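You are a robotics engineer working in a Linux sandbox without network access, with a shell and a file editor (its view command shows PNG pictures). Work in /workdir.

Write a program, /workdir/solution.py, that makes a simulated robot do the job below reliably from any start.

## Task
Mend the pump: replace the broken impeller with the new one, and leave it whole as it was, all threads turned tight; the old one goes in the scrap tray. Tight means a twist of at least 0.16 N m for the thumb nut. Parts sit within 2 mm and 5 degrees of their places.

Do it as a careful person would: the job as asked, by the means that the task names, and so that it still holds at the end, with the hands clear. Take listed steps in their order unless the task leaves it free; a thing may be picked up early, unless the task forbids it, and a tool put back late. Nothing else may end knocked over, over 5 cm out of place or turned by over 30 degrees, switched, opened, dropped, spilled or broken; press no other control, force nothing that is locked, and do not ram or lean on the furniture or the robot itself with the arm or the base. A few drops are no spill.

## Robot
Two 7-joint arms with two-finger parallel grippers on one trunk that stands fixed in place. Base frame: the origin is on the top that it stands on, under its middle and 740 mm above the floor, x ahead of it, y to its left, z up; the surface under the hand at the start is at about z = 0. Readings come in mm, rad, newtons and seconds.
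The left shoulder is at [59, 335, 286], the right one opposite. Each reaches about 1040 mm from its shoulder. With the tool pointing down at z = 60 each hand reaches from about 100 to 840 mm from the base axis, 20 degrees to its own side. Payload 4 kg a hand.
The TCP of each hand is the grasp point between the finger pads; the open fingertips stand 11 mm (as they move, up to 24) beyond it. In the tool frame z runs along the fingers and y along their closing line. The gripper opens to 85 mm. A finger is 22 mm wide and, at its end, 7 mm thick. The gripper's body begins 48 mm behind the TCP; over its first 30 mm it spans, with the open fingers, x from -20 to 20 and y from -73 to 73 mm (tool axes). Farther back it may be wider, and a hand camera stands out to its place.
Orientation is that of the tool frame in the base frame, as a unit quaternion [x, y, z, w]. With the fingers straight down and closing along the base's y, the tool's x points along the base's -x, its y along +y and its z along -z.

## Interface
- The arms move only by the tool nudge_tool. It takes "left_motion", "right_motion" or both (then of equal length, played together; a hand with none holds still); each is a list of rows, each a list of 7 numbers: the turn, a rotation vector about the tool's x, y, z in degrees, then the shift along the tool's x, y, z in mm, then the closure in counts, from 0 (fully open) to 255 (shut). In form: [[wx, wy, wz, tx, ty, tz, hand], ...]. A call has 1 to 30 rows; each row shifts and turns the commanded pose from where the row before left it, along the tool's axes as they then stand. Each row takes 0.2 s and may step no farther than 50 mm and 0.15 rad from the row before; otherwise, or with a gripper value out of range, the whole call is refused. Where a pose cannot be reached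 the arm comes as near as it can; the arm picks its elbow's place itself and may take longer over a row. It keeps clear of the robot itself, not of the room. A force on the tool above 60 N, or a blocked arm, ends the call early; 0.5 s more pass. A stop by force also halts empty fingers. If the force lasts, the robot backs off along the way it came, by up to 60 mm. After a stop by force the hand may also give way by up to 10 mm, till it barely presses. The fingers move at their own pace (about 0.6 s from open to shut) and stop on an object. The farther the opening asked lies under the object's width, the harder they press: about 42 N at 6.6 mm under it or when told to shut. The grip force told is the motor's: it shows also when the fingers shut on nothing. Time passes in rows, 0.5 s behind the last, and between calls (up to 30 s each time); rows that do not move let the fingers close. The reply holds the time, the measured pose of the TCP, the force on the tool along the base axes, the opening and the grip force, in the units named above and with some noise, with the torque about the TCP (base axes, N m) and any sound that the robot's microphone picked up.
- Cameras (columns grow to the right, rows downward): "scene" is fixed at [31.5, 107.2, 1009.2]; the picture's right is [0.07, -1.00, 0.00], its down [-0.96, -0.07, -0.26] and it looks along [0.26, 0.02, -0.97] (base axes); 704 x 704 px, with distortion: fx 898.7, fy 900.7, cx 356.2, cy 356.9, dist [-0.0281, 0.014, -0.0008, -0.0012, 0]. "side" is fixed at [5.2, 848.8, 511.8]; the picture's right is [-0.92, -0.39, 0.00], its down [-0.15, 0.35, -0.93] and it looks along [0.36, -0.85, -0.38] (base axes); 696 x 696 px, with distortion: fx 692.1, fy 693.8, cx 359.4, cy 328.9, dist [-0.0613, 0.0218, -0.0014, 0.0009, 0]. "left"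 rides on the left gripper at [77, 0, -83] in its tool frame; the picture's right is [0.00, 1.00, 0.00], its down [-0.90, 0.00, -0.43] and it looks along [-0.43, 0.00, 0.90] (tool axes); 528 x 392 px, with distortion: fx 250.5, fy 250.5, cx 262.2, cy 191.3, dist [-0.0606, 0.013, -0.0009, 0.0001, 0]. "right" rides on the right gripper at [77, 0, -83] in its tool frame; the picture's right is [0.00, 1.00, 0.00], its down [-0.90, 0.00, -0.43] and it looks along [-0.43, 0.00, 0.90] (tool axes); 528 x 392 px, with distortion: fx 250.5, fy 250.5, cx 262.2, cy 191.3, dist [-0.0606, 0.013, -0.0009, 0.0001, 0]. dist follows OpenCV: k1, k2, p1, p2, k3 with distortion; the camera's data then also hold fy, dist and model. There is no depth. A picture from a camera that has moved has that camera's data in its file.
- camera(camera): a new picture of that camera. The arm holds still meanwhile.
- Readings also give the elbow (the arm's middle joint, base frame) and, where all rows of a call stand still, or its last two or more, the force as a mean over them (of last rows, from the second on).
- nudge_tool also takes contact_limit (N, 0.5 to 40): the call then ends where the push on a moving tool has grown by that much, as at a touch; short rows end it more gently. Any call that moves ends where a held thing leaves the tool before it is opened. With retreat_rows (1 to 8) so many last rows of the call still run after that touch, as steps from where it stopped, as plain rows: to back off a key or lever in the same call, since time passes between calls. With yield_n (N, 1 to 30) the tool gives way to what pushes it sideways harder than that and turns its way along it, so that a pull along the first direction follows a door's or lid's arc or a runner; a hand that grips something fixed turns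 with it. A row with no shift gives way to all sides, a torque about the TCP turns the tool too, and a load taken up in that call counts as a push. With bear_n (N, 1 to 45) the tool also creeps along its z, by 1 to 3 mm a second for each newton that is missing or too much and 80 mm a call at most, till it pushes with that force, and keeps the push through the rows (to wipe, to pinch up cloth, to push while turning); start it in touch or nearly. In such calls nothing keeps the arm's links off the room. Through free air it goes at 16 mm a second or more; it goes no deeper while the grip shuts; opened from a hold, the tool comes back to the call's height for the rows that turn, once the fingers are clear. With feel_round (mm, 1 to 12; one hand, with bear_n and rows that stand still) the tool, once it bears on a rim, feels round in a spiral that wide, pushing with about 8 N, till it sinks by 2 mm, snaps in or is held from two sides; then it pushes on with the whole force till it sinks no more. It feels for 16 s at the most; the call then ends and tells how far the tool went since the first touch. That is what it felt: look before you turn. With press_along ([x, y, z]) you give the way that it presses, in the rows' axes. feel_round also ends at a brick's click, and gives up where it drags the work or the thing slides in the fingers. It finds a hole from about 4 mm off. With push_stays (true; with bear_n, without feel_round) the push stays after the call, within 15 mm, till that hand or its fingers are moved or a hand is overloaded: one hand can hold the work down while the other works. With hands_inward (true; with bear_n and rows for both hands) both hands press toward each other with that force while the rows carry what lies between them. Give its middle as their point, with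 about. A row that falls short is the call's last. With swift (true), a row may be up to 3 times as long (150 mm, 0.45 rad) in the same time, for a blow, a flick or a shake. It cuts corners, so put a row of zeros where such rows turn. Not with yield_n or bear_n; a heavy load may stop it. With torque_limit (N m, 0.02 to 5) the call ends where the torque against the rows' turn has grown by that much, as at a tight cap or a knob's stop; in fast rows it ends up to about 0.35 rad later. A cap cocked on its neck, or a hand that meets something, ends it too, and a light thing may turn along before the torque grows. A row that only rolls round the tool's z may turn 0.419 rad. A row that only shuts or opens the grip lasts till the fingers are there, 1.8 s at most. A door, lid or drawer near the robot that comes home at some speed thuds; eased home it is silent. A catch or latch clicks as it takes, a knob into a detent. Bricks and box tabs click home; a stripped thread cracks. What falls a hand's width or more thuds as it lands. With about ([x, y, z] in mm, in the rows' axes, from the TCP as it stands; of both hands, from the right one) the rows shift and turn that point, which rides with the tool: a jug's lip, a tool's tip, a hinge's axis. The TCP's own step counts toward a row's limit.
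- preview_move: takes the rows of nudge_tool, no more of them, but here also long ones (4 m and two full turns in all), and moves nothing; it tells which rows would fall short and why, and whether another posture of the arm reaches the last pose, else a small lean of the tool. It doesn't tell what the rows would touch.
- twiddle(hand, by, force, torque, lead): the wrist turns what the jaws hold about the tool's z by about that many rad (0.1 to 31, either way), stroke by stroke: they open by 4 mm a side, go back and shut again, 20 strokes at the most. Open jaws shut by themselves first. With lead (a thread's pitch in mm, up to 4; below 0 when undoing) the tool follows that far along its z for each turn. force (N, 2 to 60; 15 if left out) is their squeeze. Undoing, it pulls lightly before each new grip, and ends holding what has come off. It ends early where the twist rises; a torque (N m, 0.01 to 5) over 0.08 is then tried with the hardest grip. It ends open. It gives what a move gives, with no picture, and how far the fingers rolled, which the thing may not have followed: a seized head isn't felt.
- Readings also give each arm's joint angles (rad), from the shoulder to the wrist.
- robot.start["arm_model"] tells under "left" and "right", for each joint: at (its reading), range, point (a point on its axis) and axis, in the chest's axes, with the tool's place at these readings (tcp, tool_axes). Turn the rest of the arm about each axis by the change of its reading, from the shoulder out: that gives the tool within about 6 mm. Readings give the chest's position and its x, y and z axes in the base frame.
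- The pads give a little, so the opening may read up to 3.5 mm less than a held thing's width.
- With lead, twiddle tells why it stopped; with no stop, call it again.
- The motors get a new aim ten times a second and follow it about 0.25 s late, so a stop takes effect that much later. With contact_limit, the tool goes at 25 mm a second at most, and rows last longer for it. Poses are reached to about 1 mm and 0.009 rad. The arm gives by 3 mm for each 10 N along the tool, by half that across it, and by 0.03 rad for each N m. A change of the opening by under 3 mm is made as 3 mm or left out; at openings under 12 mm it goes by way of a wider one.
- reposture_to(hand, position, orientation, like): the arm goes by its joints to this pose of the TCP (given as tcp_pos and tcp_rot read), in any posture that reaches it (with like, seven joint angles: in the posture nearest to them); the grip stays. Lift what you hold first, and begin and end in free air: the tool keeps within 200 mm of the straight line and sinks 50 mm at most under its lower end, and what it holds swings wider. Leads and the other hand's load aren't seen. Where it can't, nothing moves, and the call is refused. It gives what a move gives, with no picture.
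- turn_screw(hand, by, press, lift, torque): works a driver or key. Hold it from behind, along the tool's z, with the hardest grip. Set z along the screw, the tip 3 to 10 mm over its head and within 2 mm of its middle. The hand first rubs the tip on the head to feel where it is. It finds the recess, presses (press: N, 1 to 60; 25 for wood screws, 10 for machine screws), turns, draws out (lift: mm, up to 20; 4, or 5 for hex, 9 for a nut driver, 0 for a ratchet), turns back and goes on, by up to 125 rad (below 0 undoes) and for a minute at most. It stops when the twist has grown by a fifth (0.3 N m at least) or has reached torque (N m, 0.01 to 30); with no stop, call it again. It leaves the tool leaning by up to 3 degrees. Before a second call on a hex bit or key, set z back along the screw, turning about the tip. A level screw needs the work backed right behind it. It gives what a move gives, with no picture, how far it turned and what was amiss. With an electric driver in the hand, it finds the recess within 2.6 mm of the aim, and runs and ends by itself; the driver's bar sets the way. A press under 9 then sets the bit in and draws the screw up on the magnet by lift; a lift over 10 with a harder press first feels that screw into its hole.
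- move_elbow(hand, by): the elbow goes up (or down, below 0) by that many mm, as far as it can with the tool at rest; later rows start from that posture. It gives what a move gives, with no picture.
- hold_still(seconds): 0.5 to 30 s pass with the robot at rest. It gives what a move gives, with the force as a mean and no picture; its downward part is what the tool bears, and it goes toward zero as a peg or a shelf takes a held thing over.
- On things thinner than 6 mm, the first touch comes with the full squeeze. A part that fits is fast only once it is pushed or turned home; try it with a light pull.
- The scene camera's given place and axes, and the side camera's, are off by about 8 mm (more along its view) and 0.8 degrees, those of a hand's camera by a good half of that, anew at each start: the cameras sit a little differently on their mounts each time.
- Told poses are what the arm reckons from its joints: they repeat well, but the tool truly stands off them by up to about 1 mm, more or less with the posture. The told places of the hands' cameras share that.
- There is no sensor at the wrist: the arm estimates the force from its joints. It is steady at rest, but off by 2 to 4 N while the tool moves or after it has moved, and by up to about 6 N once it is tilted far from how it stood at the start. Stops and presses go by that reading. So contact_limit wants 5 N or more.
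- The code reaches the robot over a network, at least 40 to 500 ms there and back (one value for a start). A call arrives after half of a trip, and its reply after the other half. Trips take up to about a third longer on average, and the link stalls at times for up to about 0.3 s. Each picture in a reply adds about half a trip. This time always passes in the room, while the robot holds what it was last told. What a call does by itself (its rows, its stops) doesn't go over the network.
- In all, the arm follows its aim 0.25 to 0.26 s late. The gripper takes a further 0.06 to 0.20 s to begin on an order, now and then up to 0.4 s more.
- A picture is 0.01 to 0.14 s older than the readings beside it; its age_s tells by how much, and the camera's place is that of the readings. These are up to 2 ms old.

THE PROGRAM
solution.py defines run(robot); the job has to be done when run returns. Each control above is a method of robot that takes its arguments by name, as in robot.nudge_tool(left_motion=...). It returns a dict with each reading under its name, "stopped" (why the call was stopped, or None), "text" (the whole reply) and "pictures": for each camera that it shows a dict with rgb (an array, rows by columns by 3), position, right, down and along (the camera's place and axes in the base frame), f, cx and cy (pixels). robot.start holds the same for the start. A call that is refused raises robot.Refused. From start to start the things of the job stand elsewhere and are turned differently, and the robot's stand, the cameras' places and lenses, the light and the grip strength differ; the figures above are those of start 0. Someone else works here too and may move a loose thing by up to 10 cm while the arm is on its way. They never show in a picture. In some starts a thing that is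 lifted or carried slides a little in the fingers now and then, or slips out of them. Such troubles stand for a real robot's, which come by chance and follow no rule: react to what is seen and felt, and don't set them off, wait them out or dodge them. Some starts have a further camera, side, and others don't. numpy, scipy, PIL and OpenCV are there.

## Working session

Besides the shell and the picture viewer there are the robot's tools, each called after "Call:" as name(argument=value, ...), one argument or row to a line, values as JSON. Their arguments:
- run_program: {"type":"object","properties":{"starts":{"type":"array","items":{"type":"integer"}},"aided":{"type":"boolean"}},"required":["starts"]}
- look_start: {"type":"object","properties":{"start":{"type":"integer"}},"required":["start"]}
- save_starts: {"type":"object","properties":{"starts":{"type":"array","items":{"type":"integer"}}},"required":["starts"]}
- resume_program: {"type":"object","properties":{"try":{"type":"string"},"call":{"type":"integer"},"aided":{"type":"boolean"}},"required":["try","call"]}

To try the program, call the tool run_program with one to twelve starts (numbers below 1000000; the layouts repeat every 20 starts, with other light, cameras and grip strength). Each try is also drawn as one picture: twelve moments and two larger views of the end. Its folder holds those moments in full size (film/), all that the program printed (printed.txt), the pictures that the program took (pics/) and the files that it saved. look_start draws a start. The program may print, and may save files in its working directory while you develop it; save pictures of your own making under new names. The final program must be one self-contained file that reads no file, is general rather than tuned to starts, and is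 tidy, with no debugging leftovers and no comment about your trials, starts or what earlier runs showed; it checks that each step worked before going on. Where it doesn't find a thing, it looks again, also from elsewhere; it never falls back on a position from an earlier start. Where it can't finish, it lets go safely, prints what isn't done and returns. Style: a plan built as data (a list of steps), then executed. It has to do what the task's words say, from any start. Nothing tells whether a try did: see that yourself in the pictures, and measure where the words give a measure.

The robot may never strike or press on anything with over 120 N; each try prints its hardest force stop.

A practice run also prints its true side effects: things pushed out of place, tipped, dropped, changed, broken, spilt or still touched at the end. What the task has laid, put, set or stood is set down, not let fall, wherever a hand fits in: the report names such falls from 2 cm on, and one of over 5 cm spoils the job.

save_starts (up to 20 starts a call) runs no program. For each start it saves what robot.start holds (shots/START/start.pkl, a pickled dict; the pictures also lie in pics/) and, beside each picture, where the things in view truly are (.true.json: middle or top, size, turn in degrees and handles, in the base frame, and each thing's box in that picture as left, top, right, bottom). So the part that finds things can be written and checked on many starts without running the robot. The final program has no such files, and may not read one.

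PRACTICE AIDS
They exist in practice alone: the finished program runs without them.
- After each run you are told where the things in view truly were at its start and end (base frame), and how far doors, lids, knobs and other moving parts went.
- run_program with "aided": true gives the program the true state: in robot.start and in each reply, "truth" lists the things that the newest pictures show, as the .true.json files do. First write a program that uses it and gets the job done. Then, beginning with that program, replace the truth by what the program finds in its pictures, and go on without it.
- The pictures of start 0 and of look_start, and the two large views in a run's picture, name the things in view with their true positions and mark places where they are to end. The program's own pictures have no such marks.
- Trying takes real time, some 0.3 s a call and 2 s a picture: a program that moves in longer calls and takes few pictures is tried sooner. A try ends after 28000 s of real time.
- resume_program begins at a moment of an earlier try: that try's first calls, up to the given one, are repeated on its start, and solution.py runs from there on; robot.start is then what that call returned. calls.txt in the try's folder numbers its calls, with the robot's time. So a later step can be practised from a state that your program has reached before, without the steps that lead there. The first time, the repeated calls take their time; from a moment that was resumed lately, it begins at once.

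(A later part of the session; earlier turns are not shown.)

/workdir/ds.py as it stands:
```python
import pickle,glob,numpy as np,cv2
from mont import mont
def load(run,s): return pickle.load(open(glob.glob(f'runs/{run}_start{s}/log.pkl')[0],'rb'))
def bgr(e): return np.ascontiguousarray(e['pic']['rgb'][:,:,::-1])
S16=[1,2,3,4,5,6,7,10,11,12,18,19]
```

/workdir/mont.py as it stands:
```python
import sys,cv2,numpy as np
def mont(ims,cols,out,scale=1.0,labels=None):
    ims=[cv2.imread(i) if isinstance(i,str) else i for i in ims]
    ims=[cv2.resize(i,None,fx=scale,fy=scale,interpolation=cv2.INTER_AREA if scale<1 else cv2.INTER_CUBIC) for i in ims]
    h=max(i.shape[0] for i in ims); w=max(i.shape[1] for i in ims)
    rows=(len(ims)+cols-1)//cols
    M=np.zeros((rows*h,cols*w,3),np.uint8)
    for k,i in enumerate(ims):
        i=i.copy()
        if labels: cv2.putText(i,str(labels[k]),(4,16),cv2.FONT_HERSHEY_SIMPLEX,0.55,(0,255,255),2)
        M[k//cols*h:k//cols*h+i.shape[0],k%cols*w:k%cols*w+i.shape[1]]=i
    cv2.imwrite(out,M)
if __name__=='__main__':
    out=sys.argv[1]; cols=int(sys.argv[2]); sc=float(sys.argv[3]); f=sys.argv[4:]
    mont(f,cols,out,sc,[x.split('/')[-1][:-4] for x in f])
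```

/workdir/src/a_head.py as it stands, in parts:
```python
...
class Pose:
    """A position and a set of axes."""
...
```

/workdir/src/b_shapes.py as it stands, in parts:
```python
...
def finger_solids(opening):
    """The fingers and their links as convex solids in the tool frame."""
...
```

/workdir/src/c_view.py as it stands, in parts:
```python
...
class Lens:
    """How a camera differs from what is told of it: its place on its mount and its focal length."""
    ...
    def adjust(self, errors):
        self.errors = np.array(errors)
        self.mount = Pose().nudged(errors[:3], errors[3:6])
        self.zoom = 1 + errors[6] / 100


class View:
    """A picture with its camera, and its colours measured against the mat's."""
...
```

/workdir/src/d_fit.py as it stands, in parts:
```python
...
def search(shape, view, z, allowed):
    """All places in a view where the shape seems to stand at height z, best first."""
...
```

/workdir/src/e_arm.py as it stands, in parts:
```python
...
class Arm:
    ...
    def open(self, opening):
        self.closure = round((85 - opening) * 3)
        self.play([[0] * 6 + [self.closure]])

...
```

```bash
cd /workdir; R=runs/021_start104/pics; python mont.py v/m.png 3 1.0 $R/444_right.png $R/447_right.png $R/449_right.png $R/461_right.png $R/465_right.png $R/468_right.png; ls $R | wc -l; cat $R/447_right.json | head -c 900; head -3 runs/021_start104/calls.txt
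```

```text
282
{"position": [182.8, -7.9, 260.8], "right": [0.9715, 0.2371, -0.0003], "down": [0.2138, -0.8754, 0.4337], "along": [0.1026, -0.4213, -0.9011], "f": 250.5, "cx": 262.2, "cy": 191.3, "fy": 250.5, "dist": [-0.0606, 0.013, -0.0009, 0.0001, 0], "model": "radial", "age_s": 0.099}1 4.2 s nudge_tool
2 5.7 s nudge_tool
3 17.0 s reposture_to
```

View /workdir/v/m.png

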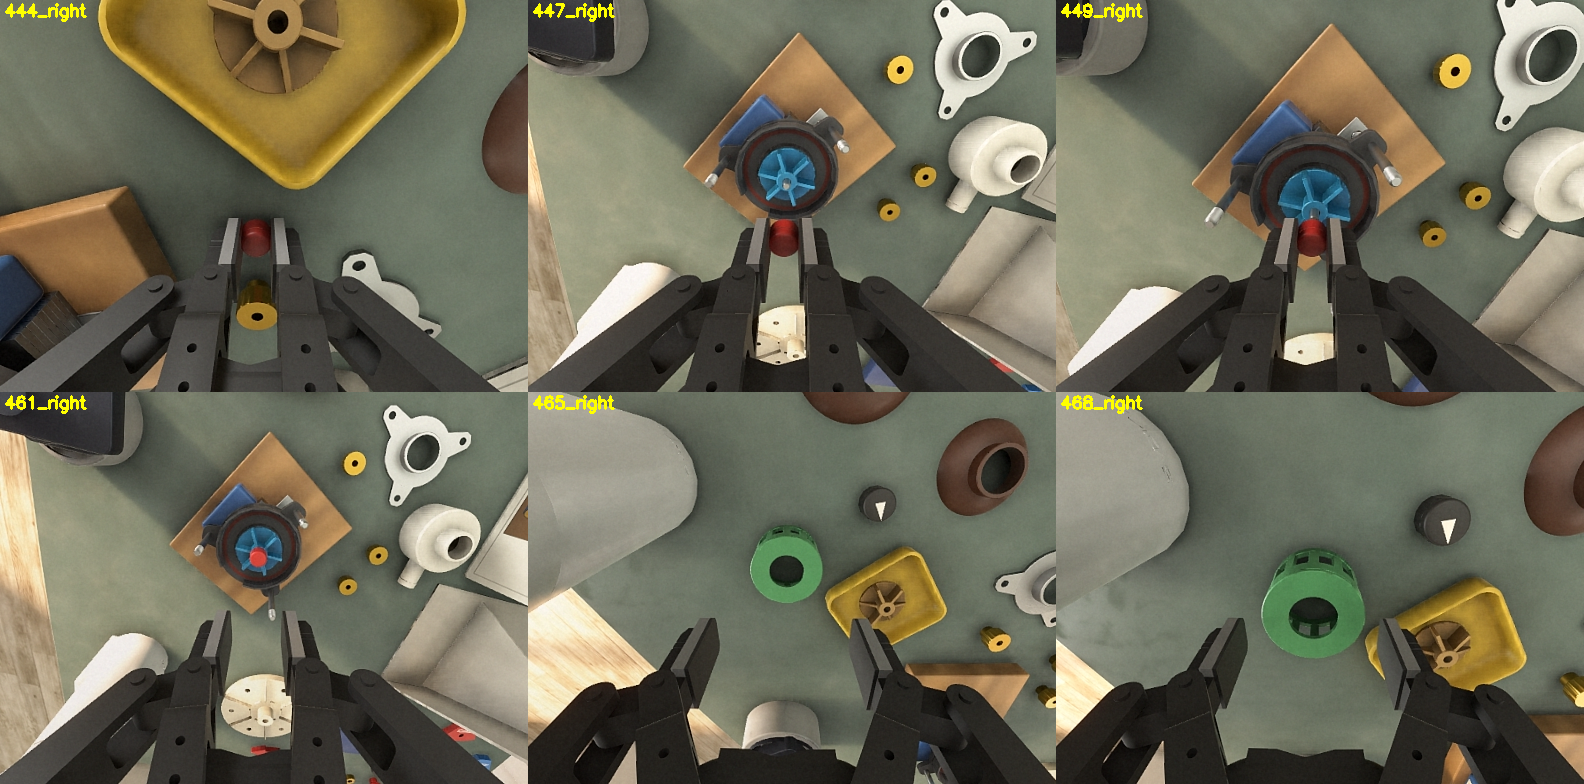

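```bash
cd /workdir; cat > rl.py <<'EOF'
from vis import *
import json, os
def looks(run):
    M=pickle.load(open(f'runs/{run}/meta.pkl','rb'))
    P=sorted(glob.glob(f'runs/{run}/pics/*_right.png'))
    P=[p for p in P if not os.path.basename(p).startswith('000')]
    out={}
    js=[json.load(open(p[:-3]+'json')) for p in P]; k=0
    for m in M:
        cam=Pose(m['pos'],m['axes'])([77,0,-83])
        while k<len(P) and np.linalg.norm(np.array(js[k]['position'])-cam)>14: k+=1
        if k==len(P): break
        m['file']=P[k]; m['js']=js[k]; k+=1; out[m['n']]=m
    return out
def view_of(m):
    pic=dict(m['js']); pic['rgb']=cv2.imread(m['file'])[:,:,::-1]; m['pic']=pic
    lens=Lens(); lens.adjust(m['lens']); tool=Pose(m['pos'],m['axes'])
    return View(pic,lens,m['mat'],[tool(s) for s in finger_solids(m['width'])])
EOF
python - <<'EOF'
from rl import *
L=looks('021_start104'); print(len(L), len(pickle.load(open('runs/021_start104/meta.pkl','rb'))))
ns=[443,446,460,465,468,477]
mont([L[n]['file'] for n in ns],3,'v/m.png',1.0,ns)
EOF
```

```text
137 137
```

View /workdir/v/m.png

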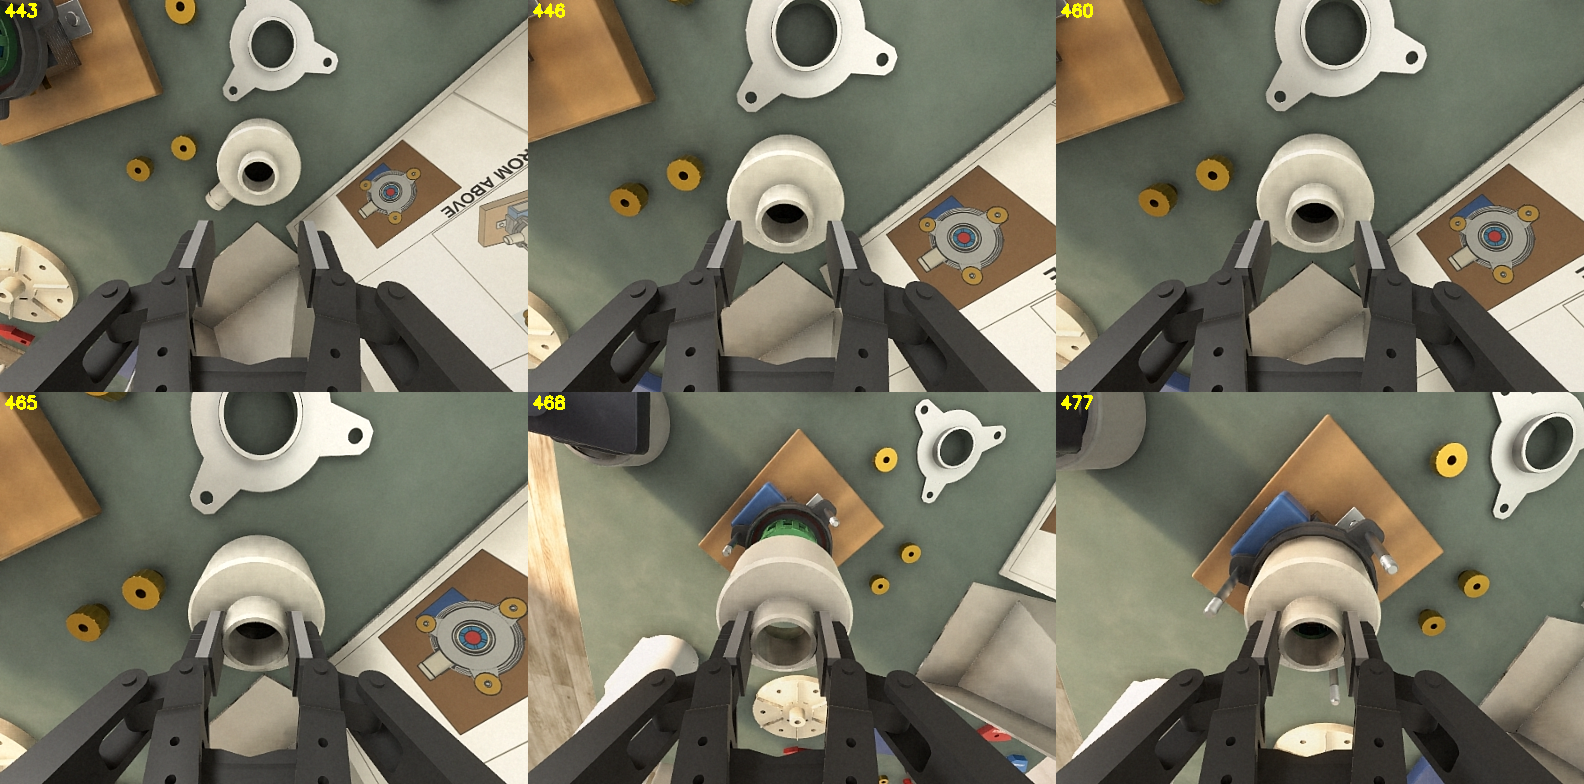

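```bash
cd /workdir; sed -n 1,90p runs/021_start111/trace.txt | cut -c1-200
```

```text
    0.0 #0    == move the arms to where they work
   15.7 #3    == find the pump, the tray and the new impeller
   35.9 #17     lens [4.82, -0.1, 7.31, -0.16, -0.0, -0.19, -0.06] err=[ 0.8 -0.1] dyaw=-0 z=0 tilt=0
   35.9 #17     SEEK the tray -> [145.2 -76.9   0. ] err=[-0.8  0.1] dyaw=-0 z=0 tilt=0
   35.9 #17     SEEK the new impeller -> [ 117.4 -210.5    0. ] err=[ 1.4 -0.5] dyaw=-0 z=0 tilt=0
   35.9 #17   == unscrew thumb nut 1
   48.1 #21       sight_pump pump motor s=1.00 n=187 at=[ 367.9 -189.4    0.1] yaw=-90.1 d=[ 0.2 -0.3  0.1] err=[ 0.9 -0.4] dyaw=-0 z=0 tilt=0
   51.4 #24       sight_pump pump motor s=1.00 n=152 at=[ 368.2 -189.2    0.2] yaw=-90.1 d=[0.2 0.2 0.2] err=[ 1.2 -0.2] dyaw=-0 z=0 tilt=0
   55.3 #26     RANGE [-30.   9.] pump [367.0, -189.0] -90.0 nuts [(1, 0.0), (2, 0.0), (3, 0.0)]
   57.8 #28         roll -39 [ 411.6 -214.8  141.5    8.9   -0. ] F=[-0.3  0.6  1. ] T=-0.06 q=[-0.   0.4 -0.4  2.   0.2  0.8  2.7]
   63.0 #32         roll -39 [ 411.9 -214.8  141.4    8.4    0. ] F=[-1.  -0.1  0.4] T=0.11 q=[-0.   0.4 -0.4  2.   0.2  0.8  2.7]
   68.0 #36         roll -39 [ 412.1 -214.3  141.5    8.6    0.2] F=[0.1 0.2 0.5] T=-0.03 q=[-0.   0.4 -0.4  2.   0.2  0.8  2.7]
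   73.0 #40         roll -39 [ 412.1 -214.3  141.4    8.8    0.1] F=[ 0.3 -0.2  0.8] T=0.07 q=[-0.   0.4 -0.5  2.   0.3  0.8  2.7]
   78.1 #44         roll -39 [ 412.7 -214.3  142.1    8.4    0.3] F=[2.9 0.  0.5] T=0.06 q=[-0.   0.4 -0.4  2.   0.3  0.8  2.7]
   83.1 #48         roll -39 [ 412.1 -214.5  142.     8.5    0.2] F=[-0.1  1.7  1.3] T=0.22 q=[-0.   0.4 -0.4  2.   0.2  0.8  2.7]
   88.3 #52         roll -39 [ 412.3 -214.4  141.8    8.5    0.2] F=[0.5 0.4 0.1] T=-0.02 q=[-0.   0.4 -0.4  2.   0.2  0.8  2.7]
   93.3 #56         roll -39 [ 412.  -214.5  142.4    8.5    0.1] F=[0.5 1.1 0.9] T=-0.04 q=[-0.   0.4 -0.4  2.   0.2  0.8  2.7]
   98.7 #60         roll -39 [ 412.4 -214.5  142.2    8.5    0.1] F=[-0.5  0.1 -0.3] T=0.07 q=[-0.   0.4 -0.4  2.   0.2  0.8  2.7]
  103.7 #64         roll -39 [ 412.5 -214.6  142.4    8.5    0. ] F=[ 0.5 -0.4  0.7] T=-0.11 q=[-0.   0.4 -0.4  2.   0.2  0.8  2.7]
  109.1 #68         roll -39 [ 412.5 -214.5  142.3    8.6    0.1] F=[ 0.7 -0.1  0.6] T=0.01 q=[-0.   0.4 -0.4  2.   0.2  0.8  2.7]
  114.3 #72         roll -39 [ 412.6 -214.6  142.9    8.7    0.4] F=[-0.3  0.6  0.9] T=0.0 q=[-0.   0.4 -0.4  2.   0.2  0.8  2.7]
  119.5 #76         roll -39 [ 412.3 -214.7  142.5    8.7    0.3] F=[0.5 0.9 0.5] T=-0.03 q=[-0.   0.4 -0.4  2.   0.2  0.8  2.7]
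  124.7 #80         roll -39 [ 412.  -214.9  142.7    8.7    0.1] F=[-0.4  0.6  0.3] T=0.0 q=[-0.   0.4 -0.4  2.   0.2  0.8  2.7]
  129.9 #84         roll -39 [ 412.3 -214.7  143.     8.5    0.1] F=[-0.1  0.1  0. ] T=-0.03 q=[-0.   0.4 -0.4  2.   0.2  0.8  2.7]
  135.1 #88         roll -39 [ 412.6 -215.1  142.8    8.6    0.3] F=[2.5 0.3 0.3] T=0.1 q=[-0.   0.4 -0.4  2.   0.2  0.8  2.7]
  140.3 #92         roll -39 [ 412.3 -215.4  143.1    8.8    0.3] F=[-0.9 -1.3  0. ] T=-0.01 q=[-0.   0.4 -0.4  2.   0.2  0.8  2.7]
  145.2 #96         roll -39 [ 412.8 -215.4  142.8    8.3    0.2] F=[ 2.3 -0.9  0.4] T=0.0 q=[-0.   0.4 -0.4  2.   0.2  0.8  2.7]
  150.2 #100        roll -39 [ 412.3 -215.4  143.1    8.5    0.2] F=[-0.4 -3.6  1.4] T=0.13 q=[-0.   0.4 -0.4  2.   0.2  0.8  2.7]
  155.2 #104        roll -39 [ 411.7 -215.6  143.2    8.6    0.2] F=[ 1.3 -0.8  1.1] T=0.02 q=[-0.   0.4 -0.4  2.   0.2  0.8  2.7]
  160.6 #108        roll -39 [ 412.2 -215.7  143.9    8.6    0.2] F=[ 0.4 -1.4  0.7] T=0.13 q=[-0.   0.4 -0.4  2.   0.2  0.8  2.7]
  166.0 #112        roll -39 [ 412.3 -215.5  143.7    8.5    0.2] F=[ 0.3 -1.7  0.9] T=-0.06 q=[ 0.   0.4 -0.4  2.   0.2  0.8  2.8]
  171.2 #116        roll -39 [ 412.3 -215.5  143.6    8.6    0.2] F=[ 0.2 -3.4  1.8] T=-0.07 q=[-0.   0.4 -0.4  2.   0.2  0.8  2.7]
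  176.1 #120        roll -39 [ 412.1 -215.7  143.7    8.6    0.2] F=[ 0.  -1.4  0.6] T=-0.11 q=[-0.   0.4 -0.4  2.   0.2  0.8  2.7]
  181.3 #124        roll -39 [ 412.4 -215.7  144.2    8.7    0.2] F=[ 0.2 -2.   0.3] T=0.01 q=[-0.   0.4 -0.4  2.   0.2  0.8  2.7]
  186.5 #128        roll -39 [ 412.4 -215.7  143.9    8.4    0.1] F=[ 0.  -0.6  1. ] T=-0.1 q=[-0.   0.4 -0.4  2.   0.2  0.8  2.7]
  191.7 #132        roll -39 [ 412.2 -215.9  144.2    8.5    0.1] F=[ 0.1 -3.3  1.2] T=-0.02 q=[-0.   0.4 -0.4  2.   0.2  0.8  2.7]
  196.7 #136        roll -39 [ 412.6 -216.   143.9    8.4    0.2] F=[ 1.9 -1.9  1.3] T=0.02 q=[-0.   0.4 -0.4  2.   0.2  0.8  2.7]
  202.0 #140        roll -39 [ 412.4 -216.   144.3    8.4    0.4] F=[ 0.3 -2.2  0.3] T=0.14 q=[-0.   0.4 -0.4  2.   0.2  0.8  2.7]
  207.4 #144        roll -39 [ 412.7 -216.6  144.4    8.6    0.1] F=[ 1.7 -0.9  1. ] T=0.01 q=[-0.   0.4 -0.4  2.   0.2  0.8  2.8]
  212.6 #148        roll -39 [ 412.7 -216.4  144.6    8.5    0.3] F=[ 3.  -1.1 -1.4] T=-0.06 q=[-0.   0.4 -0.4  2.   0.2  0.8  2.8]
  217.6 #152        roll -39 [ 412.3 -216.7  144.5    8.3    0.2] F=[ 0.9 -3.2  1. ] T=0.09 q=[-0.   0.4 -0.4  2.   0.2  0.8  2.8]
  223.2 #156        roll -39 [ 412.1 -216.9  144.5    8.6    0. ] F=[ 0.  -3.6  1. ] T=-0.04 q=[-0.   0.4 -0.4  2.   0.2  0.8  2.7]
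  228.8 #160        roll -39 [ 412.2 -216.8  144.8    8.4    0.2] F=[-0.3 -3.3  1.1] T=-0.02 q=[-0.   0.4 -0.5  2.   0.3  0.8  2.7]
  234.2 #164        roll -39 [ 412.4 -216.9  144.8    8.5    0.2] F=[ 2.  -2.8  1.2] T=0.12 q=[-0.1  0.4 -0.5  2.   0.3  0.8  2.7]
  239.6 #168        roll -39 [ 412.2 -217.1  144.9    8.3    0.3] F=[ 0.7 -2.8  0.5] T=-0.04 q=[-0.1  0.4 -0.5  2.   0.3  0.8  2.7]
  245.2 #172        roll -39 [ 412.2 -217.2  145.     8.5    0.3] F=[ 0.4 -3.   1.3] T=0.02 q=[-0.1  0.4 -0.5  2.   0.3  0.8  2.7]
  250.6 #176        roll -39 [ 412.1 -217.5  145.6    8.4    0.2] F=[ 0.9 -3.5  1.6] T=0.13 q=[-0.1  0.4 -0.5  2.   0.3  0.8  2.7]
  256.3 #180        roll -39 [ 412.  -217.4  145.4    8.7    0.2] F=[ 1.5 -2.7  0.9] T=0.02 q=[-0.1  0.4 -0.6  2.   0.3  0.8  2.7]
  262.1 #184        roll -39 [ 412.4 -217.3  146.     8.3    0.2] F=[ 0.4 -2.2  4.4] T=-0.04 q=[-0.1  0.4 -0.6  2.   0.3  0.8  2.7]
  267.7 #188        roll -39 [ 412.  -217.7  145.6    8.6    0.2] F=[ 0.3 -3.8  1.7] T=-0.23 q=[-0.1  0.4 -0.6  2.   0.3  0.8  2.6]
  273.1 #192        roll -39 [ 412.3 -217.4  145.7    8.3    0.2] F=[ 0.8 -4.7  1.4] T=-0.05 q=[-0.2  0.4 -0.6  2.   0.3  0.8  2.6]
  278.7 #196        roll -39 [ 412.5 -217.6  146.1    8.3    0.2] F=[-1.1 -5.   1.2] T=-0.1 q=[-0.2  0.4 -0.6  2.   0.4  0.8  2.6]
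  284.1 #200        roll -39 [ 412.3 -217.2  145.8    8.7    0.1] F=[ 1.3 -4.4  1.5] T=-0.02 q=[-0.2  0.4 -0.7  2.   0.4  0.8  2.6]
  289.8 #204        roll -39 [ 412.6 -217.5  146.     8.3    0.2] F=[ 1.3 -3.4  1.1] T=-0.09 q=[-0.2  0.5 -0.7  2.   0.4  0.8  2.6]
  295.4 #208        roll -39 [ 413.  -217.2  146.6    8.4    0.2] F=[ 1.6 -3.1  0.7] T=-0.05 q=[-0.2  0.5 -0.7  2.   0.4  0.8  2.6]
  301.0 #212        roll -39 [ 412.8 -217.8  146.4    8.3    0.3] F=[ 1.9 -4.3 -0.1] T=-0.07 q=[-0.2  0.5 -0.7  2.   0.4  0.8  2.6]
  307.0 #216        roll -39 [ 413.  -217.4  146.4    8.3    0.1] F=[ 3.4 -2.9  0.5] T=0.09 q=[-0.2  0.5 -0.7  2.   0.4  0.8  2.6]
  312.6 #220        roll -39 [ 413.3 -217.6  146.3    8.5    0.3] F=[ 3.  -3.9  0.3] T=0.06 q=[-0.2  0.5 -0.7  2.   0.4  0.8  2.6]
  318.1 #224        roll -39 [ 413.5 -217.   146.5    8.5   -0. ] F=[ 1.3 -3.   0.9] T=-0.11 q=[-0.2  0.5 -0.7  2.   0.4  0.8  2.6]
  323.5 #228        roll -39 [ 413.5 -218.2  147.     8.5    0.3] F=[ 1.3 -6.   3.3] T=-0.1 q=[-0.2  0.5 -0.8  2.   0.4  0.8  2.5]
  328.9 #232        roll -39 [ 413.5 -217.7  147.1    8.3    0.1] F=[ 3.2 -3.3  0.4] T=-0.29 q=[-0.2  0.5 -0.8  2.   0.4  0.9  2.5]
  334.6 #236        roll -39 [ 414.  -216.5  147.     8.3    0.3] F=[ 3.6 -3.   0.4] T=-0.1 q=[-0.3  0.5 -0.8  2.   0.4  0.8  2.5]
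  340.4 #240        roll -39 [ 414.6 -218.3  147.6    8.     0.3] F=[ 2.4 -4.8  3.2] T=0.01 q=[-0.3  0.5 -0.8  2.   0.5  0.9  2.5]
  345.8 #244        roll -39 [ 413.2 -218.9  147.4    8.3   -0. ] F=[-0.5 -6.6  5.1] T=0.04 q=[-0.3  0.5 -0.8  2.   0.5  0.9  2.5]
  350.1 #247  ** TROUBLE the fingers have not got thumb nut 1 [run_nut < unscrew]
  350.1 #247  == get the hand free
  352.8 #249  == unscrew thumb nut 1
  357.3 #253      sight_pump pump motor s=0.33 n=63 at=[ 368.  -194.6    0.1] yaw=-92.0 d=[-0.2 -5.4  0.1] err=[-18.    0.4] dyaw=-0 z=0 tilt=0
  375.8 #261    SEEK the pump -> [ 386.2 -195.2    0. ] err=[ 0.2 -0.2] dyaw=-0 z=0 tilt=0
  375.8 #261  ** TROUBLE the hand has no room to turn thumb nut 1 [stroke_range < nut_grasp < <lambda> < reach_for < reach_for_nut < new < unscrew]
  375.8 #261  == get the hand free
  376.9 #262  == unscrew thumb nut 1
  376.9 #262  ** TROUBLE the hand has no room to turn thumb nut 1 [stroke_range < nut_grasp < <lambda> < reach_for < reach_for_nut < new < unscrew]
  376.9 #262  == get the hand free
  377.7 #263  == unscrew thumb nut 1
  377.7 #263  ** TROUBLE the hand has no room to turn thumb nut 1 [stroke_range < nut_grasp < <lambda> < reach_for < reach_for_nut < new < unscrew]
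  377.7 #263  == get the hand free
```

```bash
cd /workdir; for s in 101 102 104 105 106 108 109 110 112 113 114; do echo "== $s"; grep -E "RANGE|SEATED|twiddle|== tighten" runs/021_start$s/trace.txt | sed -e 's/p=\[.*//' -e 's/rolled=/R=/' | cut -c1-170 | tail -22 | grep -v "== tighten" | awk '{$1="";$2="";print}' | sed -e 's/the twist rose to the torque that was asked/TORQUE/' | cut -c1-120; done 2>&1 | head -190
```

```text
== 101
  SEATED pump [320.0, -49.0] -98.0 nuts [(3, 225.0)]
  SEATED pump [321.0, -48.0] -98.0 nuts [(2, 243.0), (3, 225.0)]
  SEATED pump [321.0, -48.0] -99.0 nuts [(1, 222.0), (2, 244.0), (3, 225.0)]
  RANGE [-141. 30.] pump [321.0, -48.0] -99.0 nuts [(1, 222.0), (2, 244.0), (3, 225.0)]
  !twiddle None R=1.484
  !twiddle the twist at the wrist rose to the torque asked for R=0.489
  RANGE [-202. -2.] pump [321.0, -48.0] -99.0 nuts [(1, 144.0), (2, 243.0), (3, 225.0)]
  !twiddle None R=1.484
  !twiddle the twist at the wrist rose to the torque asked for R=0.035
  RANGE [-202. -2.] pump [322.0, -48.0] -99.0 nuts [(1, 144.0), (2, 162.0), (3, 225.0)]
  !twiddle None R=1.484
  !twiddle None R=1.484
  !twiddle None R=1.484
  !twiddle None R=1.484
  !twiddle None R=1.484
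  !twiddle the twist at the wrist rose to the torque asked for R=0.489
  SEATED pump [321.0, -48.0] -99.0 nuts [(1, 144.0), (2, 162.0), (3, 171.0)]
  SEATED pump [321.0, -48.0] -99.0 nuts [(1, 144.0), (2, 162.0), (3, 171.0)]
  SEATED pump [321.0, -48.0] -99.0 nuts [(1, 144.0), (2, 162.0), (3, 171.0)]
== 102
  RANGE [-144. 36.] pump [330.0, 22.0] -101.0 nuts [(1, 0.0), (2, 0.0), (3, 0.0)]
  RANGE [-199. 1.] pump [332.0, 22.0] -101.0 nuts [(2, 0.0), (3, 0.0)]
  RANGE [-197. 3.] pump [332.0, 22.0] -101.0 nuts [(3, 0.0)]
  SEATED pump [330.0, 23.0] -101.0 nuts [(3, 256.0)]
  SEATED pump [331.0, 23.0] -101.0 nuts [(2, 248.0), (3, 256.0)]
  SEATED pump [331.0, 23.0] -101.0 nuts [(1, 253.0), (2, 248.0), (3, 256.0)]
  RANGE [-144. 36.] pump [331.0, 23.0] -101.0 nuts [(1, 253.0), (2, 248.0), (3, 256.0)]
  !twiddle None R=1.484
  !twiddle the twist at the wrist rose to the torque asked for R=0.297
  RANGE [-199. 1.] pump [331.0, 23.0] -101.0 nuts [(1, 158.0), (2, 248.0), (3, 256.0)]
  !twiddle None R=1.484
  !twiddle the twist at the wrist rose to the torque asked for R=0.035
  RANGE [-197. 3.] pump [331.0, 23.0] -101.0 nuts [(1, 158.0), (2, 169.0), (3, 256.0)]
  !twiddle None R=1.484
  !twiddle the twist at the wrist rose to the torque asked for R=0.559
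  SEATED pump [331.0, 23.0] -101.0 nuts [(1, 158.0), (2, 169.0), (3, 173.0)]
  SEATED pump [331.0, 23.0] -101.0 nuts [(1, 158.0), (2, 169.0), (3, 173.0)]
  SEATED pump [331.0, 23.0] -101.0 nuts [(1, 158.0), (2, 169.0), (3, 173.0)]
== 104
  RANGE [-202. -2.] pump [202.0, -82.0] -121.0 nuts [(1, 0.0), (2, 0.0), (3, 0.0)]
  RANGE [-193. 7.] pump [202.0, -83.0] -122.0 nuts [(2, 0.0), (3, 0.0)]
  RANGE [-184. 16.] pump [202.0, -82.0] -121.0 nuts [(3, 0.0)]
  SEATED pump [201.0, -83.0] -121.0 nuts [(3, 260.0)]
  SEATED pump [201.0, -83.0] -121.0 nuts [(2, 279.0), (3, 260.0)]
  SEATED pump [201.0, -83.0] -121.0 nuts [(1, 238.0), (2, 279.0), (3, 260.0)]
  RANGE [-202. -2.] pump [201.0, -83.0] -121.0 nuts [(1, 238.0), (2, 279.0), (3, 260.0)]
  !twiddle None R=1.484
  !twiddle the twist at the wrist rose to the torque asked for R=0.035
  RANGE [-193. 7.] pump [202.0, -83.0] -121.0 nuts [(1, 138.0), (2, 279.0), (3, 260.0)]
  !twiddle None R=1.484
  !twiddle the twist at the wrist rose to the torque asked for R=0.017
  RANGE [-184. 16.] pump [202.0, -83.0] -121.0 nuts [(1, 138.0), (2, 205.0), (3, 260.0)]
  !twiddle None R=1.484
  !twiddle the twist at the wrist rose to the torque asked for R=1.047
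  SEATED pump [201.0, -83.0] -121.0 nuts [(1, 138.0), (2, 205.0), (3, 180.0)]
  SEATED pump [201.0, -83.0] -121.0 nuts [(1, 138.0), (2, 205.0), (3, 180.0)]
  SEATED pump [201.0, -83.0] -121.0 nuts [(1, 138.0), (2, 205.0), (3, 180.0)]
== 105
  RANGE [-199. 1.] pump [205.0, -52.0] -125.0 nuts [(1, 0.0), (2, 0.0), (3, 0.0)]
  RANGE [-193. 7.] pump [206.0, -52.0] -125.0 nuts [(2, 0.0), (3, 0.0)]
  RANGE [-184. 16.] pump [206.0, -52.0] -125.0 nuts [(3, 0.0)]
  SEATED pump [206.0, -54.0] -125.0 nuts [(3, 267.0)]
  SEATED pump [207.0, -54.0] -125.0 nuts [(2, 254.0), (3, 267.0)]
  SEATED pump [207.0, -54.0] -126.0 nuts [(1, 353.0), (2, 255.0), (3, 268.0)]
  RANGE [-200. -0.] pump [207.0, -54.0] -126.0 nuts [(1, 353.0), (2, 255.0), (3, 268.0)]
  !twiddle None R=1.484
  !twiddle the twist at the wrist rose to the torque asked for R=0.017
  RANGE [-193. 7.] pump [207.0, -54.0] -126.0 nuts [(1, 252.0), (2, 255.0), (3, 268.0)]
  !twiddle None R=1.484
  !twiddle the twist at the wrist rose to the torque asked for R=0.541
  RANGE [-184. 16.] pump [207.0, -54.0] -126.0 nuts [(1, 252.0), (2, 170.0), (3, 268.0)]
  !twiddle the twist at the wrist rose to the torque asked for R=1.152
  SEATED pump [207.0, -54.0] -126.0 nuts [(1, 252.0), (2, 170.0), (3, 186.0)]
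  SEATED pump [207.0, -54.0] -126.0 nuts [(1, 252.0), (2, 170.0), (3, 186.0)]
  SEATED pump [207.0, -54.0] -126.0 nuts [(1, 252.0), (2, 170.0), (3, 186.0)]
== 106
  RANGE [-190. 10.] pump [171.0, -6.0] -120.0 nuts [(1, 0.0), (2, 0.0), (3, 0.0)]
  RANGE [-184. 16.] pump [171.0, -6.0] -120.0 nuts [(2, 0.0), (3, 0.0)]
  RANGE [-219. -36.] pump [172.0, -6.0] -119.0 nuts [(3, 0.0)]
  SEATED pump [171.0, -6.0] -119.0 nuts [(3, 244.0)]
  SEATED pump [171.0, -6.0] -119.0 nuts [(2, 249.0), (3, 244.0)]
  SEATED pump [171.0, -6.0] -119.0 nuts [(1, 253.0), (2, 249.0), (3, 243.0)]
  RANGE [-190. 10.] pump [171.0, -6.0] -119.0 nuts [(1, 253.0), (2, 249.0), (3, 243.0)]
  !twiddle None R=1.484
  !twiddle the twist at the wrist rose to the torque asked for R=0.035
  RANGE [-184. 16.] pump [171.0, -6.0] -119.0 nuts [(1, 157.0), (2, 249.0), (3, 243.0)]
  !twiddle the twist at the wrist rose to the torque asked for R=0.925
  RANGE [-219. -36.] pump [171.0, -6.0] -119.0 nuts [(1, 157.0), (2, 180.0), (3, 243.0)]
  !twiddle None R=1.484
  !twiddle the twist at the wrist rose to the torque asked for R=0.367
  SEATED pump [171.0, -6.0] -119.0 nuts [(1, 157.0), (2, 180.0), (3, 164.0)]
  SEATED pump [171.0, -6.0] -119.0 nuts [(1, 157.0), (2, 180.0), (3, 164.0)]
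  SEATED pump [171.0, -6.0] -119.0 nuts [(1, 157.0), (2, 180.0), (3, 164.0)]
== 108
  RANGE [-211. -11.] pump [227.0, -105.0] -99.0 nuts [(1, 0.0), (2, 0.0), (3, 0.0)]
  RANGE [-196. 4.] pump [226.0, -106.0] -100.0 nuts [(2, 0.0), (3, 0.0)]
  RANGE [-193. 7.] pump [226.0, -105.0] -99.0 nuts [(3, 0.0)]
  SEATED pump [224.0, -105.0] -99.0 nuts [(3, 254.0)]
  SEATED pump [224.0, -104.0] -99.0 nuts [(2, 259.0), (3, 255.0)]
  SEATED pump [225.0, -104.0] -99.0 nuts [(1, 242.0), (2, 259.0), (3, 254.0)]
  RANGE [-210. -10.] pump [225.0, -104.0] -99.0 nuts [(1, 242.0), (2, 259.0), (3, 254.0)]
  !twiddle None R=1.484
  !twiddle the twist at the wrist rose to the torque asked for R=0.035
  RANGE [-196. 4.] pump [225.0, -105.0] -100.0 nuts [(1, 144.0), (2, 259.0), (3, 255.0)]
  !twiddle None R=1.484
  !twiddle the twist at the wrist rose to the torque asked for R=0.541
  RANGE [-193. 7.] pump [225.0, -105.0] -100.0 nuts [(1, 144.0), (2, 182.0), (3, 255.0)]
  !twiddle None R=1.484
  !twiddle the twist at the wrist rose to the torque asked for R=1.047
  SEATED pump [224.0, -105.0] -100.0 nuts [(1, 144.0), (2, 182.0), (3, 171.0)]
  SEATED pump [224.0, -105.0] -100.0 nuts [(1, 144.0), (2, 182.0), (3, 171.0)]
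  SEATED pump [224.0, -105.0] -100.0 nuts [(1, 144.0), (2, 182.0), (3, 171.0)]
== 109
  RANGE [-199. 1.] pump [245.0, 5.0] -93.0 nuts [(1, 0.0), (2, 0.0), (3, 0.0)]
  RANGE [-190. 10.] pump [245.0, 5.0] -94.0 nuts [(2, 0.0), (3, 0.0)]
  RANGE [-187. 13.] pump [245.0, 6.0] -93.0 nuts [(3, 0.0)]
  SEATED pump [243.0, 5.0] -93.0 nuts [(3, 250.0)]
  SEATED pump [243.0, 6.0] -93.0 nuts [(2, 241.0), (3, 250.0)]
  SEATED pump [243.0, 6.0] -93.0 nuts [(1, 248.0), (2, 241.0), (3, 250.0)]
  RANGE [-199. 1.] pump [243.0, 6.0] -93.0 nuts [(1, 248.0), (2, 241.0), (3, 250.0)]
  !twiddle None R=1.484
  !twiddle the twist at the wrist rose to the torque asked for R=0.035
  RANGE [-190. 10.] pump [243.0, 6.0] -93.0 nuts [(1, 150.0), (2, 241.0), (3, 250.0)]
  !twiddle the twist at the wrist rose to the torque asked for R=1.047
  RANGE [-187. 13.] pump [244.0, 6.0] -93.0 nuts [(1, 150.0), (2, 165.0), (3, 250.0)]
  !twiddle None R=1.484
  !twiddle the twist at the wrist rose to the torque asked for R=0.14
  SEATED pump [243.0, 6.0] -93.0 nuts [(1, 150.0), (2, 165.0), (3, 170.0)]
  SEATED pump [243.0, 6.0] -93.0 nuts [(1, 150.0), (2, 165.0), (3, 170.0)]
  SEATED pump [243.0, 6.0] -93.0 nuts [(1, 150.0), (2, 165.0), (3, 170.0)]
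== 110
  RANGE [-211. -11.] pump [282.0, -60.0] -78.0 nuts [(1, 0.0), (2, 0.0), (3, 0.0)]
  RANGE [-198. 2.] pump [283.0, -61.0] -78.0 nuts [(2, 0.0), (3, 0.0)]
  RANGE [-202. -2.] pump [283.0, -60.0] -78.0 nuts [(3, 0.0)]
  SEATED pump [282.0, -61.0] -78.0 nuts [(3, 262.0)]
  SEATED pump [282.0, -61.0] -77.0 nuts [(2, 262.0), (3, 262.0)]
  SEATED pump [283.0, -61.0] -77.0 nuts [(1, 247.0), (2, 262.0), (3, 262.0)]
  RANGE [-211. -11.] pump [283.0, -61.0] -77.0 nuts [(1, 247.0), (2, 262.0), (3, 262.0)]
  !twiddle None R=1.484
  !twiddle the twist at the wrist rose to the torque asked for R=0.209
  RANGE [-198. 2.] pump [283.0, -61.0] -78.0 nuts [(1, 144.0), (2, 263.0), (3, 262.0)]
  !twiddle None R=1.484
  !twiddle the twist at the wrist rose to the torque asked for R=0.541
  RANGE [-202. -2.] pump [283.0, -61.0] -78.0 nuts [(1, 144.0), (2, 185.0), (3, 262.0)]
  !twiddle the twist at the wrist rose to the torque asked for R=1.065
  SEATED pump [283.0, -61.0] -77.0 nuts [(1, 144.0), (2, 184.0), (3, 181.0)]
  SEATED pump [283.0, -61.0] -77.0 nuts [(1, 144.0), (2, 184.0), (3, 181.0)]
  SEATED pump [283.0, -61.0] -77.0 nuts [(1, 144.0), (2, 184.0), (3, 181.0)]
== 112
  RANGE [-60. 24.] pump [364.0, -69.0] -91.0 nuts [(1, 0.0), (2, 0.0), (3, 0.0)]
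  RANGE [-208. -8.] pump [366.0, -69.0] -90.0 nuts [(2, 0.0), (3, 0.0)]
  RANGE [-211. -11.] pump [365.0, -69.0] -90.0 nuts [(3, 0.0)]
  SEATED pump [365.0, -69.0] -90.0 nuts [(3, 259.0)]
  SEATED pump [365.0, -68.0] -90.0 nuts [(2, 251.0), (3, 259.0)]
  SEATED pump [366.0, -68.0] -90.0 nuts [(1, 239.0), (2, 251.0), (3, 259.0)]
  RANGE [-60. 24.] pump [366.0, -68.0] -90.0 nuts [(1, 239.0), (2, 251.0), (3, 259.0)]
  !twiddle the twist at the wrist rose to the torque asked for R=1.065
  RANGE [-208. -8.] pump [366.0, -68.0] -90.0 nuts [(1, 169.0), (2, 251.0), (3, 259.0)]
  !twiddle None R=1.484
  !twiddle the twist at the wrist rose to the torque asked for R=0.035
  RANGE [-211. -11.] pump [366.0, -68.0] -90.0 nuts [(1, 169.0), (2, 176.0), (3, 259.0)]
  !twiddle None R=1.484
  !twiddle None R=1.484
  !twiddle the twist at the wrist rose to the torque asked for R=0.017
  SEATED pump [366.0, -68.0] -90.0 nuts [(1, 169.0), (2, 176.0), (3, 181.0)]
  SEATED pump [366.0, -68.0] -90.0 nuts [(1, 169.0), (2, 176.0), (3, 181.0)]
  SEATED pump [366.0, -68.0] -90.0 nuts [(1, 169.0), (2, 176.0), (3, 181.0)]
== 113
  RANGE [-132. 36.] pump [355.0, 46.0] -94.0 nuts [(1, 0.0), (2, 0.0), (3, 0.0)]
  RANGE [-199. 1.] pump [357.0, 46.0] -94.0 nuts [(2, 0.0), (3, 0.0)]
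  RANGE [-199. 1.] pump [357.0, 46.0] -94.0 nuts [(3, 0.0)]
  SEATED pump [356.0, 47.0] -95.0 nuts [(3, 277.0)]
  SEATED pump [356.0, 47.0] -95.0 nuts [(2, 252.0), (3, 277.0)]
  SEATED pump [356.0, 47.0] -95.0 nuts [(1, 260.0), (2, 252.0), (3, 277.0)]
  RANGE [-132. 36.] pump [356.0, 47.0] -95.0 nuts [(1, 260.0), (2, 252.0), (3, 277.0)]
  !twiddle the twist at the wrist rose to the torque asked for R=1.047
  RANGE [-199. 1.] pump [356.0, 47.0] -95.0 nuts [(1, 182.0), (2, 252.0), (3, 277.0)]
  !twiddle None R=1.484
  !twiddle the twist at the wrist rose to the torque asked for R=0.035
  RANGE [-199. 1.] pump [356.0, 47.0] -95.0 nuts [(1, 182.0), (2, 181.0), (3, 277.0)]
  !twiddle None R=1.484
  !twiddle None R=1.484
  !twiddle the twist at the wrist rose to the torque asked for R=0.192
  SEATED pump [356.0, 47.0] -95.0 nuts [(1, 182.0), (2, 181.0), (3, 189.0)]
  SEATED pump [356.0, 47.0] -95.0 nuts [(1, 182.0), (2, 181.0), (3, 189.0)]
  SEATED pump [356.0, 47.0] -95.0 nuts [(1, 182.0), (2, 181.0), (3, 189.0)]
== 114
  RANGE [-196. 4.] pump [187.0, -25.0] -89.0 nuts [(1, 0.0), (2, 0.0), (3, 0.0)]
  RANGE [-184. 16.] pump [187.0, -25.0] -89.0 nuts [(2, 0.0), (3, 0.0)]
```

```bash
cd /workdir; cat > slides.py <<'EOF'
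import sys,re,glob
for d in sorted(glob.glob(f'runs/{sys.argv[1]}_start*')):
    out=[]; h=None; step=''
    for l in open(d+'/trace.txt'):
        if '== ' in l: step=l.split('== ')[1].strip()
        m=re.search(r'HOLD (.*?) hold=\[(.*?)\].*ff=(\S+)',l)
        if m: h=float(m[2].split()[2]); ff=m[3]
        m=re.search(r'check_hold z=(\S+) hold=\[(.*?)\] s=(\S+) (.*)',l)
        if m:
            z=float(m[2].split()[2]); t=re.search(r' z=(\S+) tilt=(\S+)',m[4])
            if abs(z-h)>.5 or (t and (abs(float(t[1])-float(m[1]))>2.2 or float(t[2])>3)): out.append(f"   {l.split()[1]} {step}: d={z-h:+.1f} z={m[1]} s={m[3]} {m[4]}")
            h=z
    print(d,ff); print('\n'.join(out))
EOF
python slides.py 021
```

```text
runs/021_start101 39.7

runs/021_start102 37.1

runs/021_start104 36.9
   #265 take off the housing: d=+5.9 z=59.5 s=0.68 err=[-0.1  0.6] dyaw=1 z=59 tilt=2
   #269 take off the housing: d=-2.8 z=1.2 s=0.99 err=[-0.2  1.1] dyaw=1 z=0 tilt=0
runs/021_start105 40.7

runs/021_start106 32.0

runs/021_start108 31.9
   #80 unscrew thumb nut 1: d=-2.6 z=66.9 s=0.97 err=[-0.4  0.6] dyaw=164 z=66 tilt=0
   #84 unscrew thumb nut 1: d=+0.0 z=2.5 s=0.96 err=[0.  0.3] dyaw=164 z=0 tilt=0
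runs/021_start109 33.8

runs/021_start110 39.4

runs/021_start111 39.4

runs/021_start112 32.2

runs/021_start113 36.5

runs/021_start114 40.7
```

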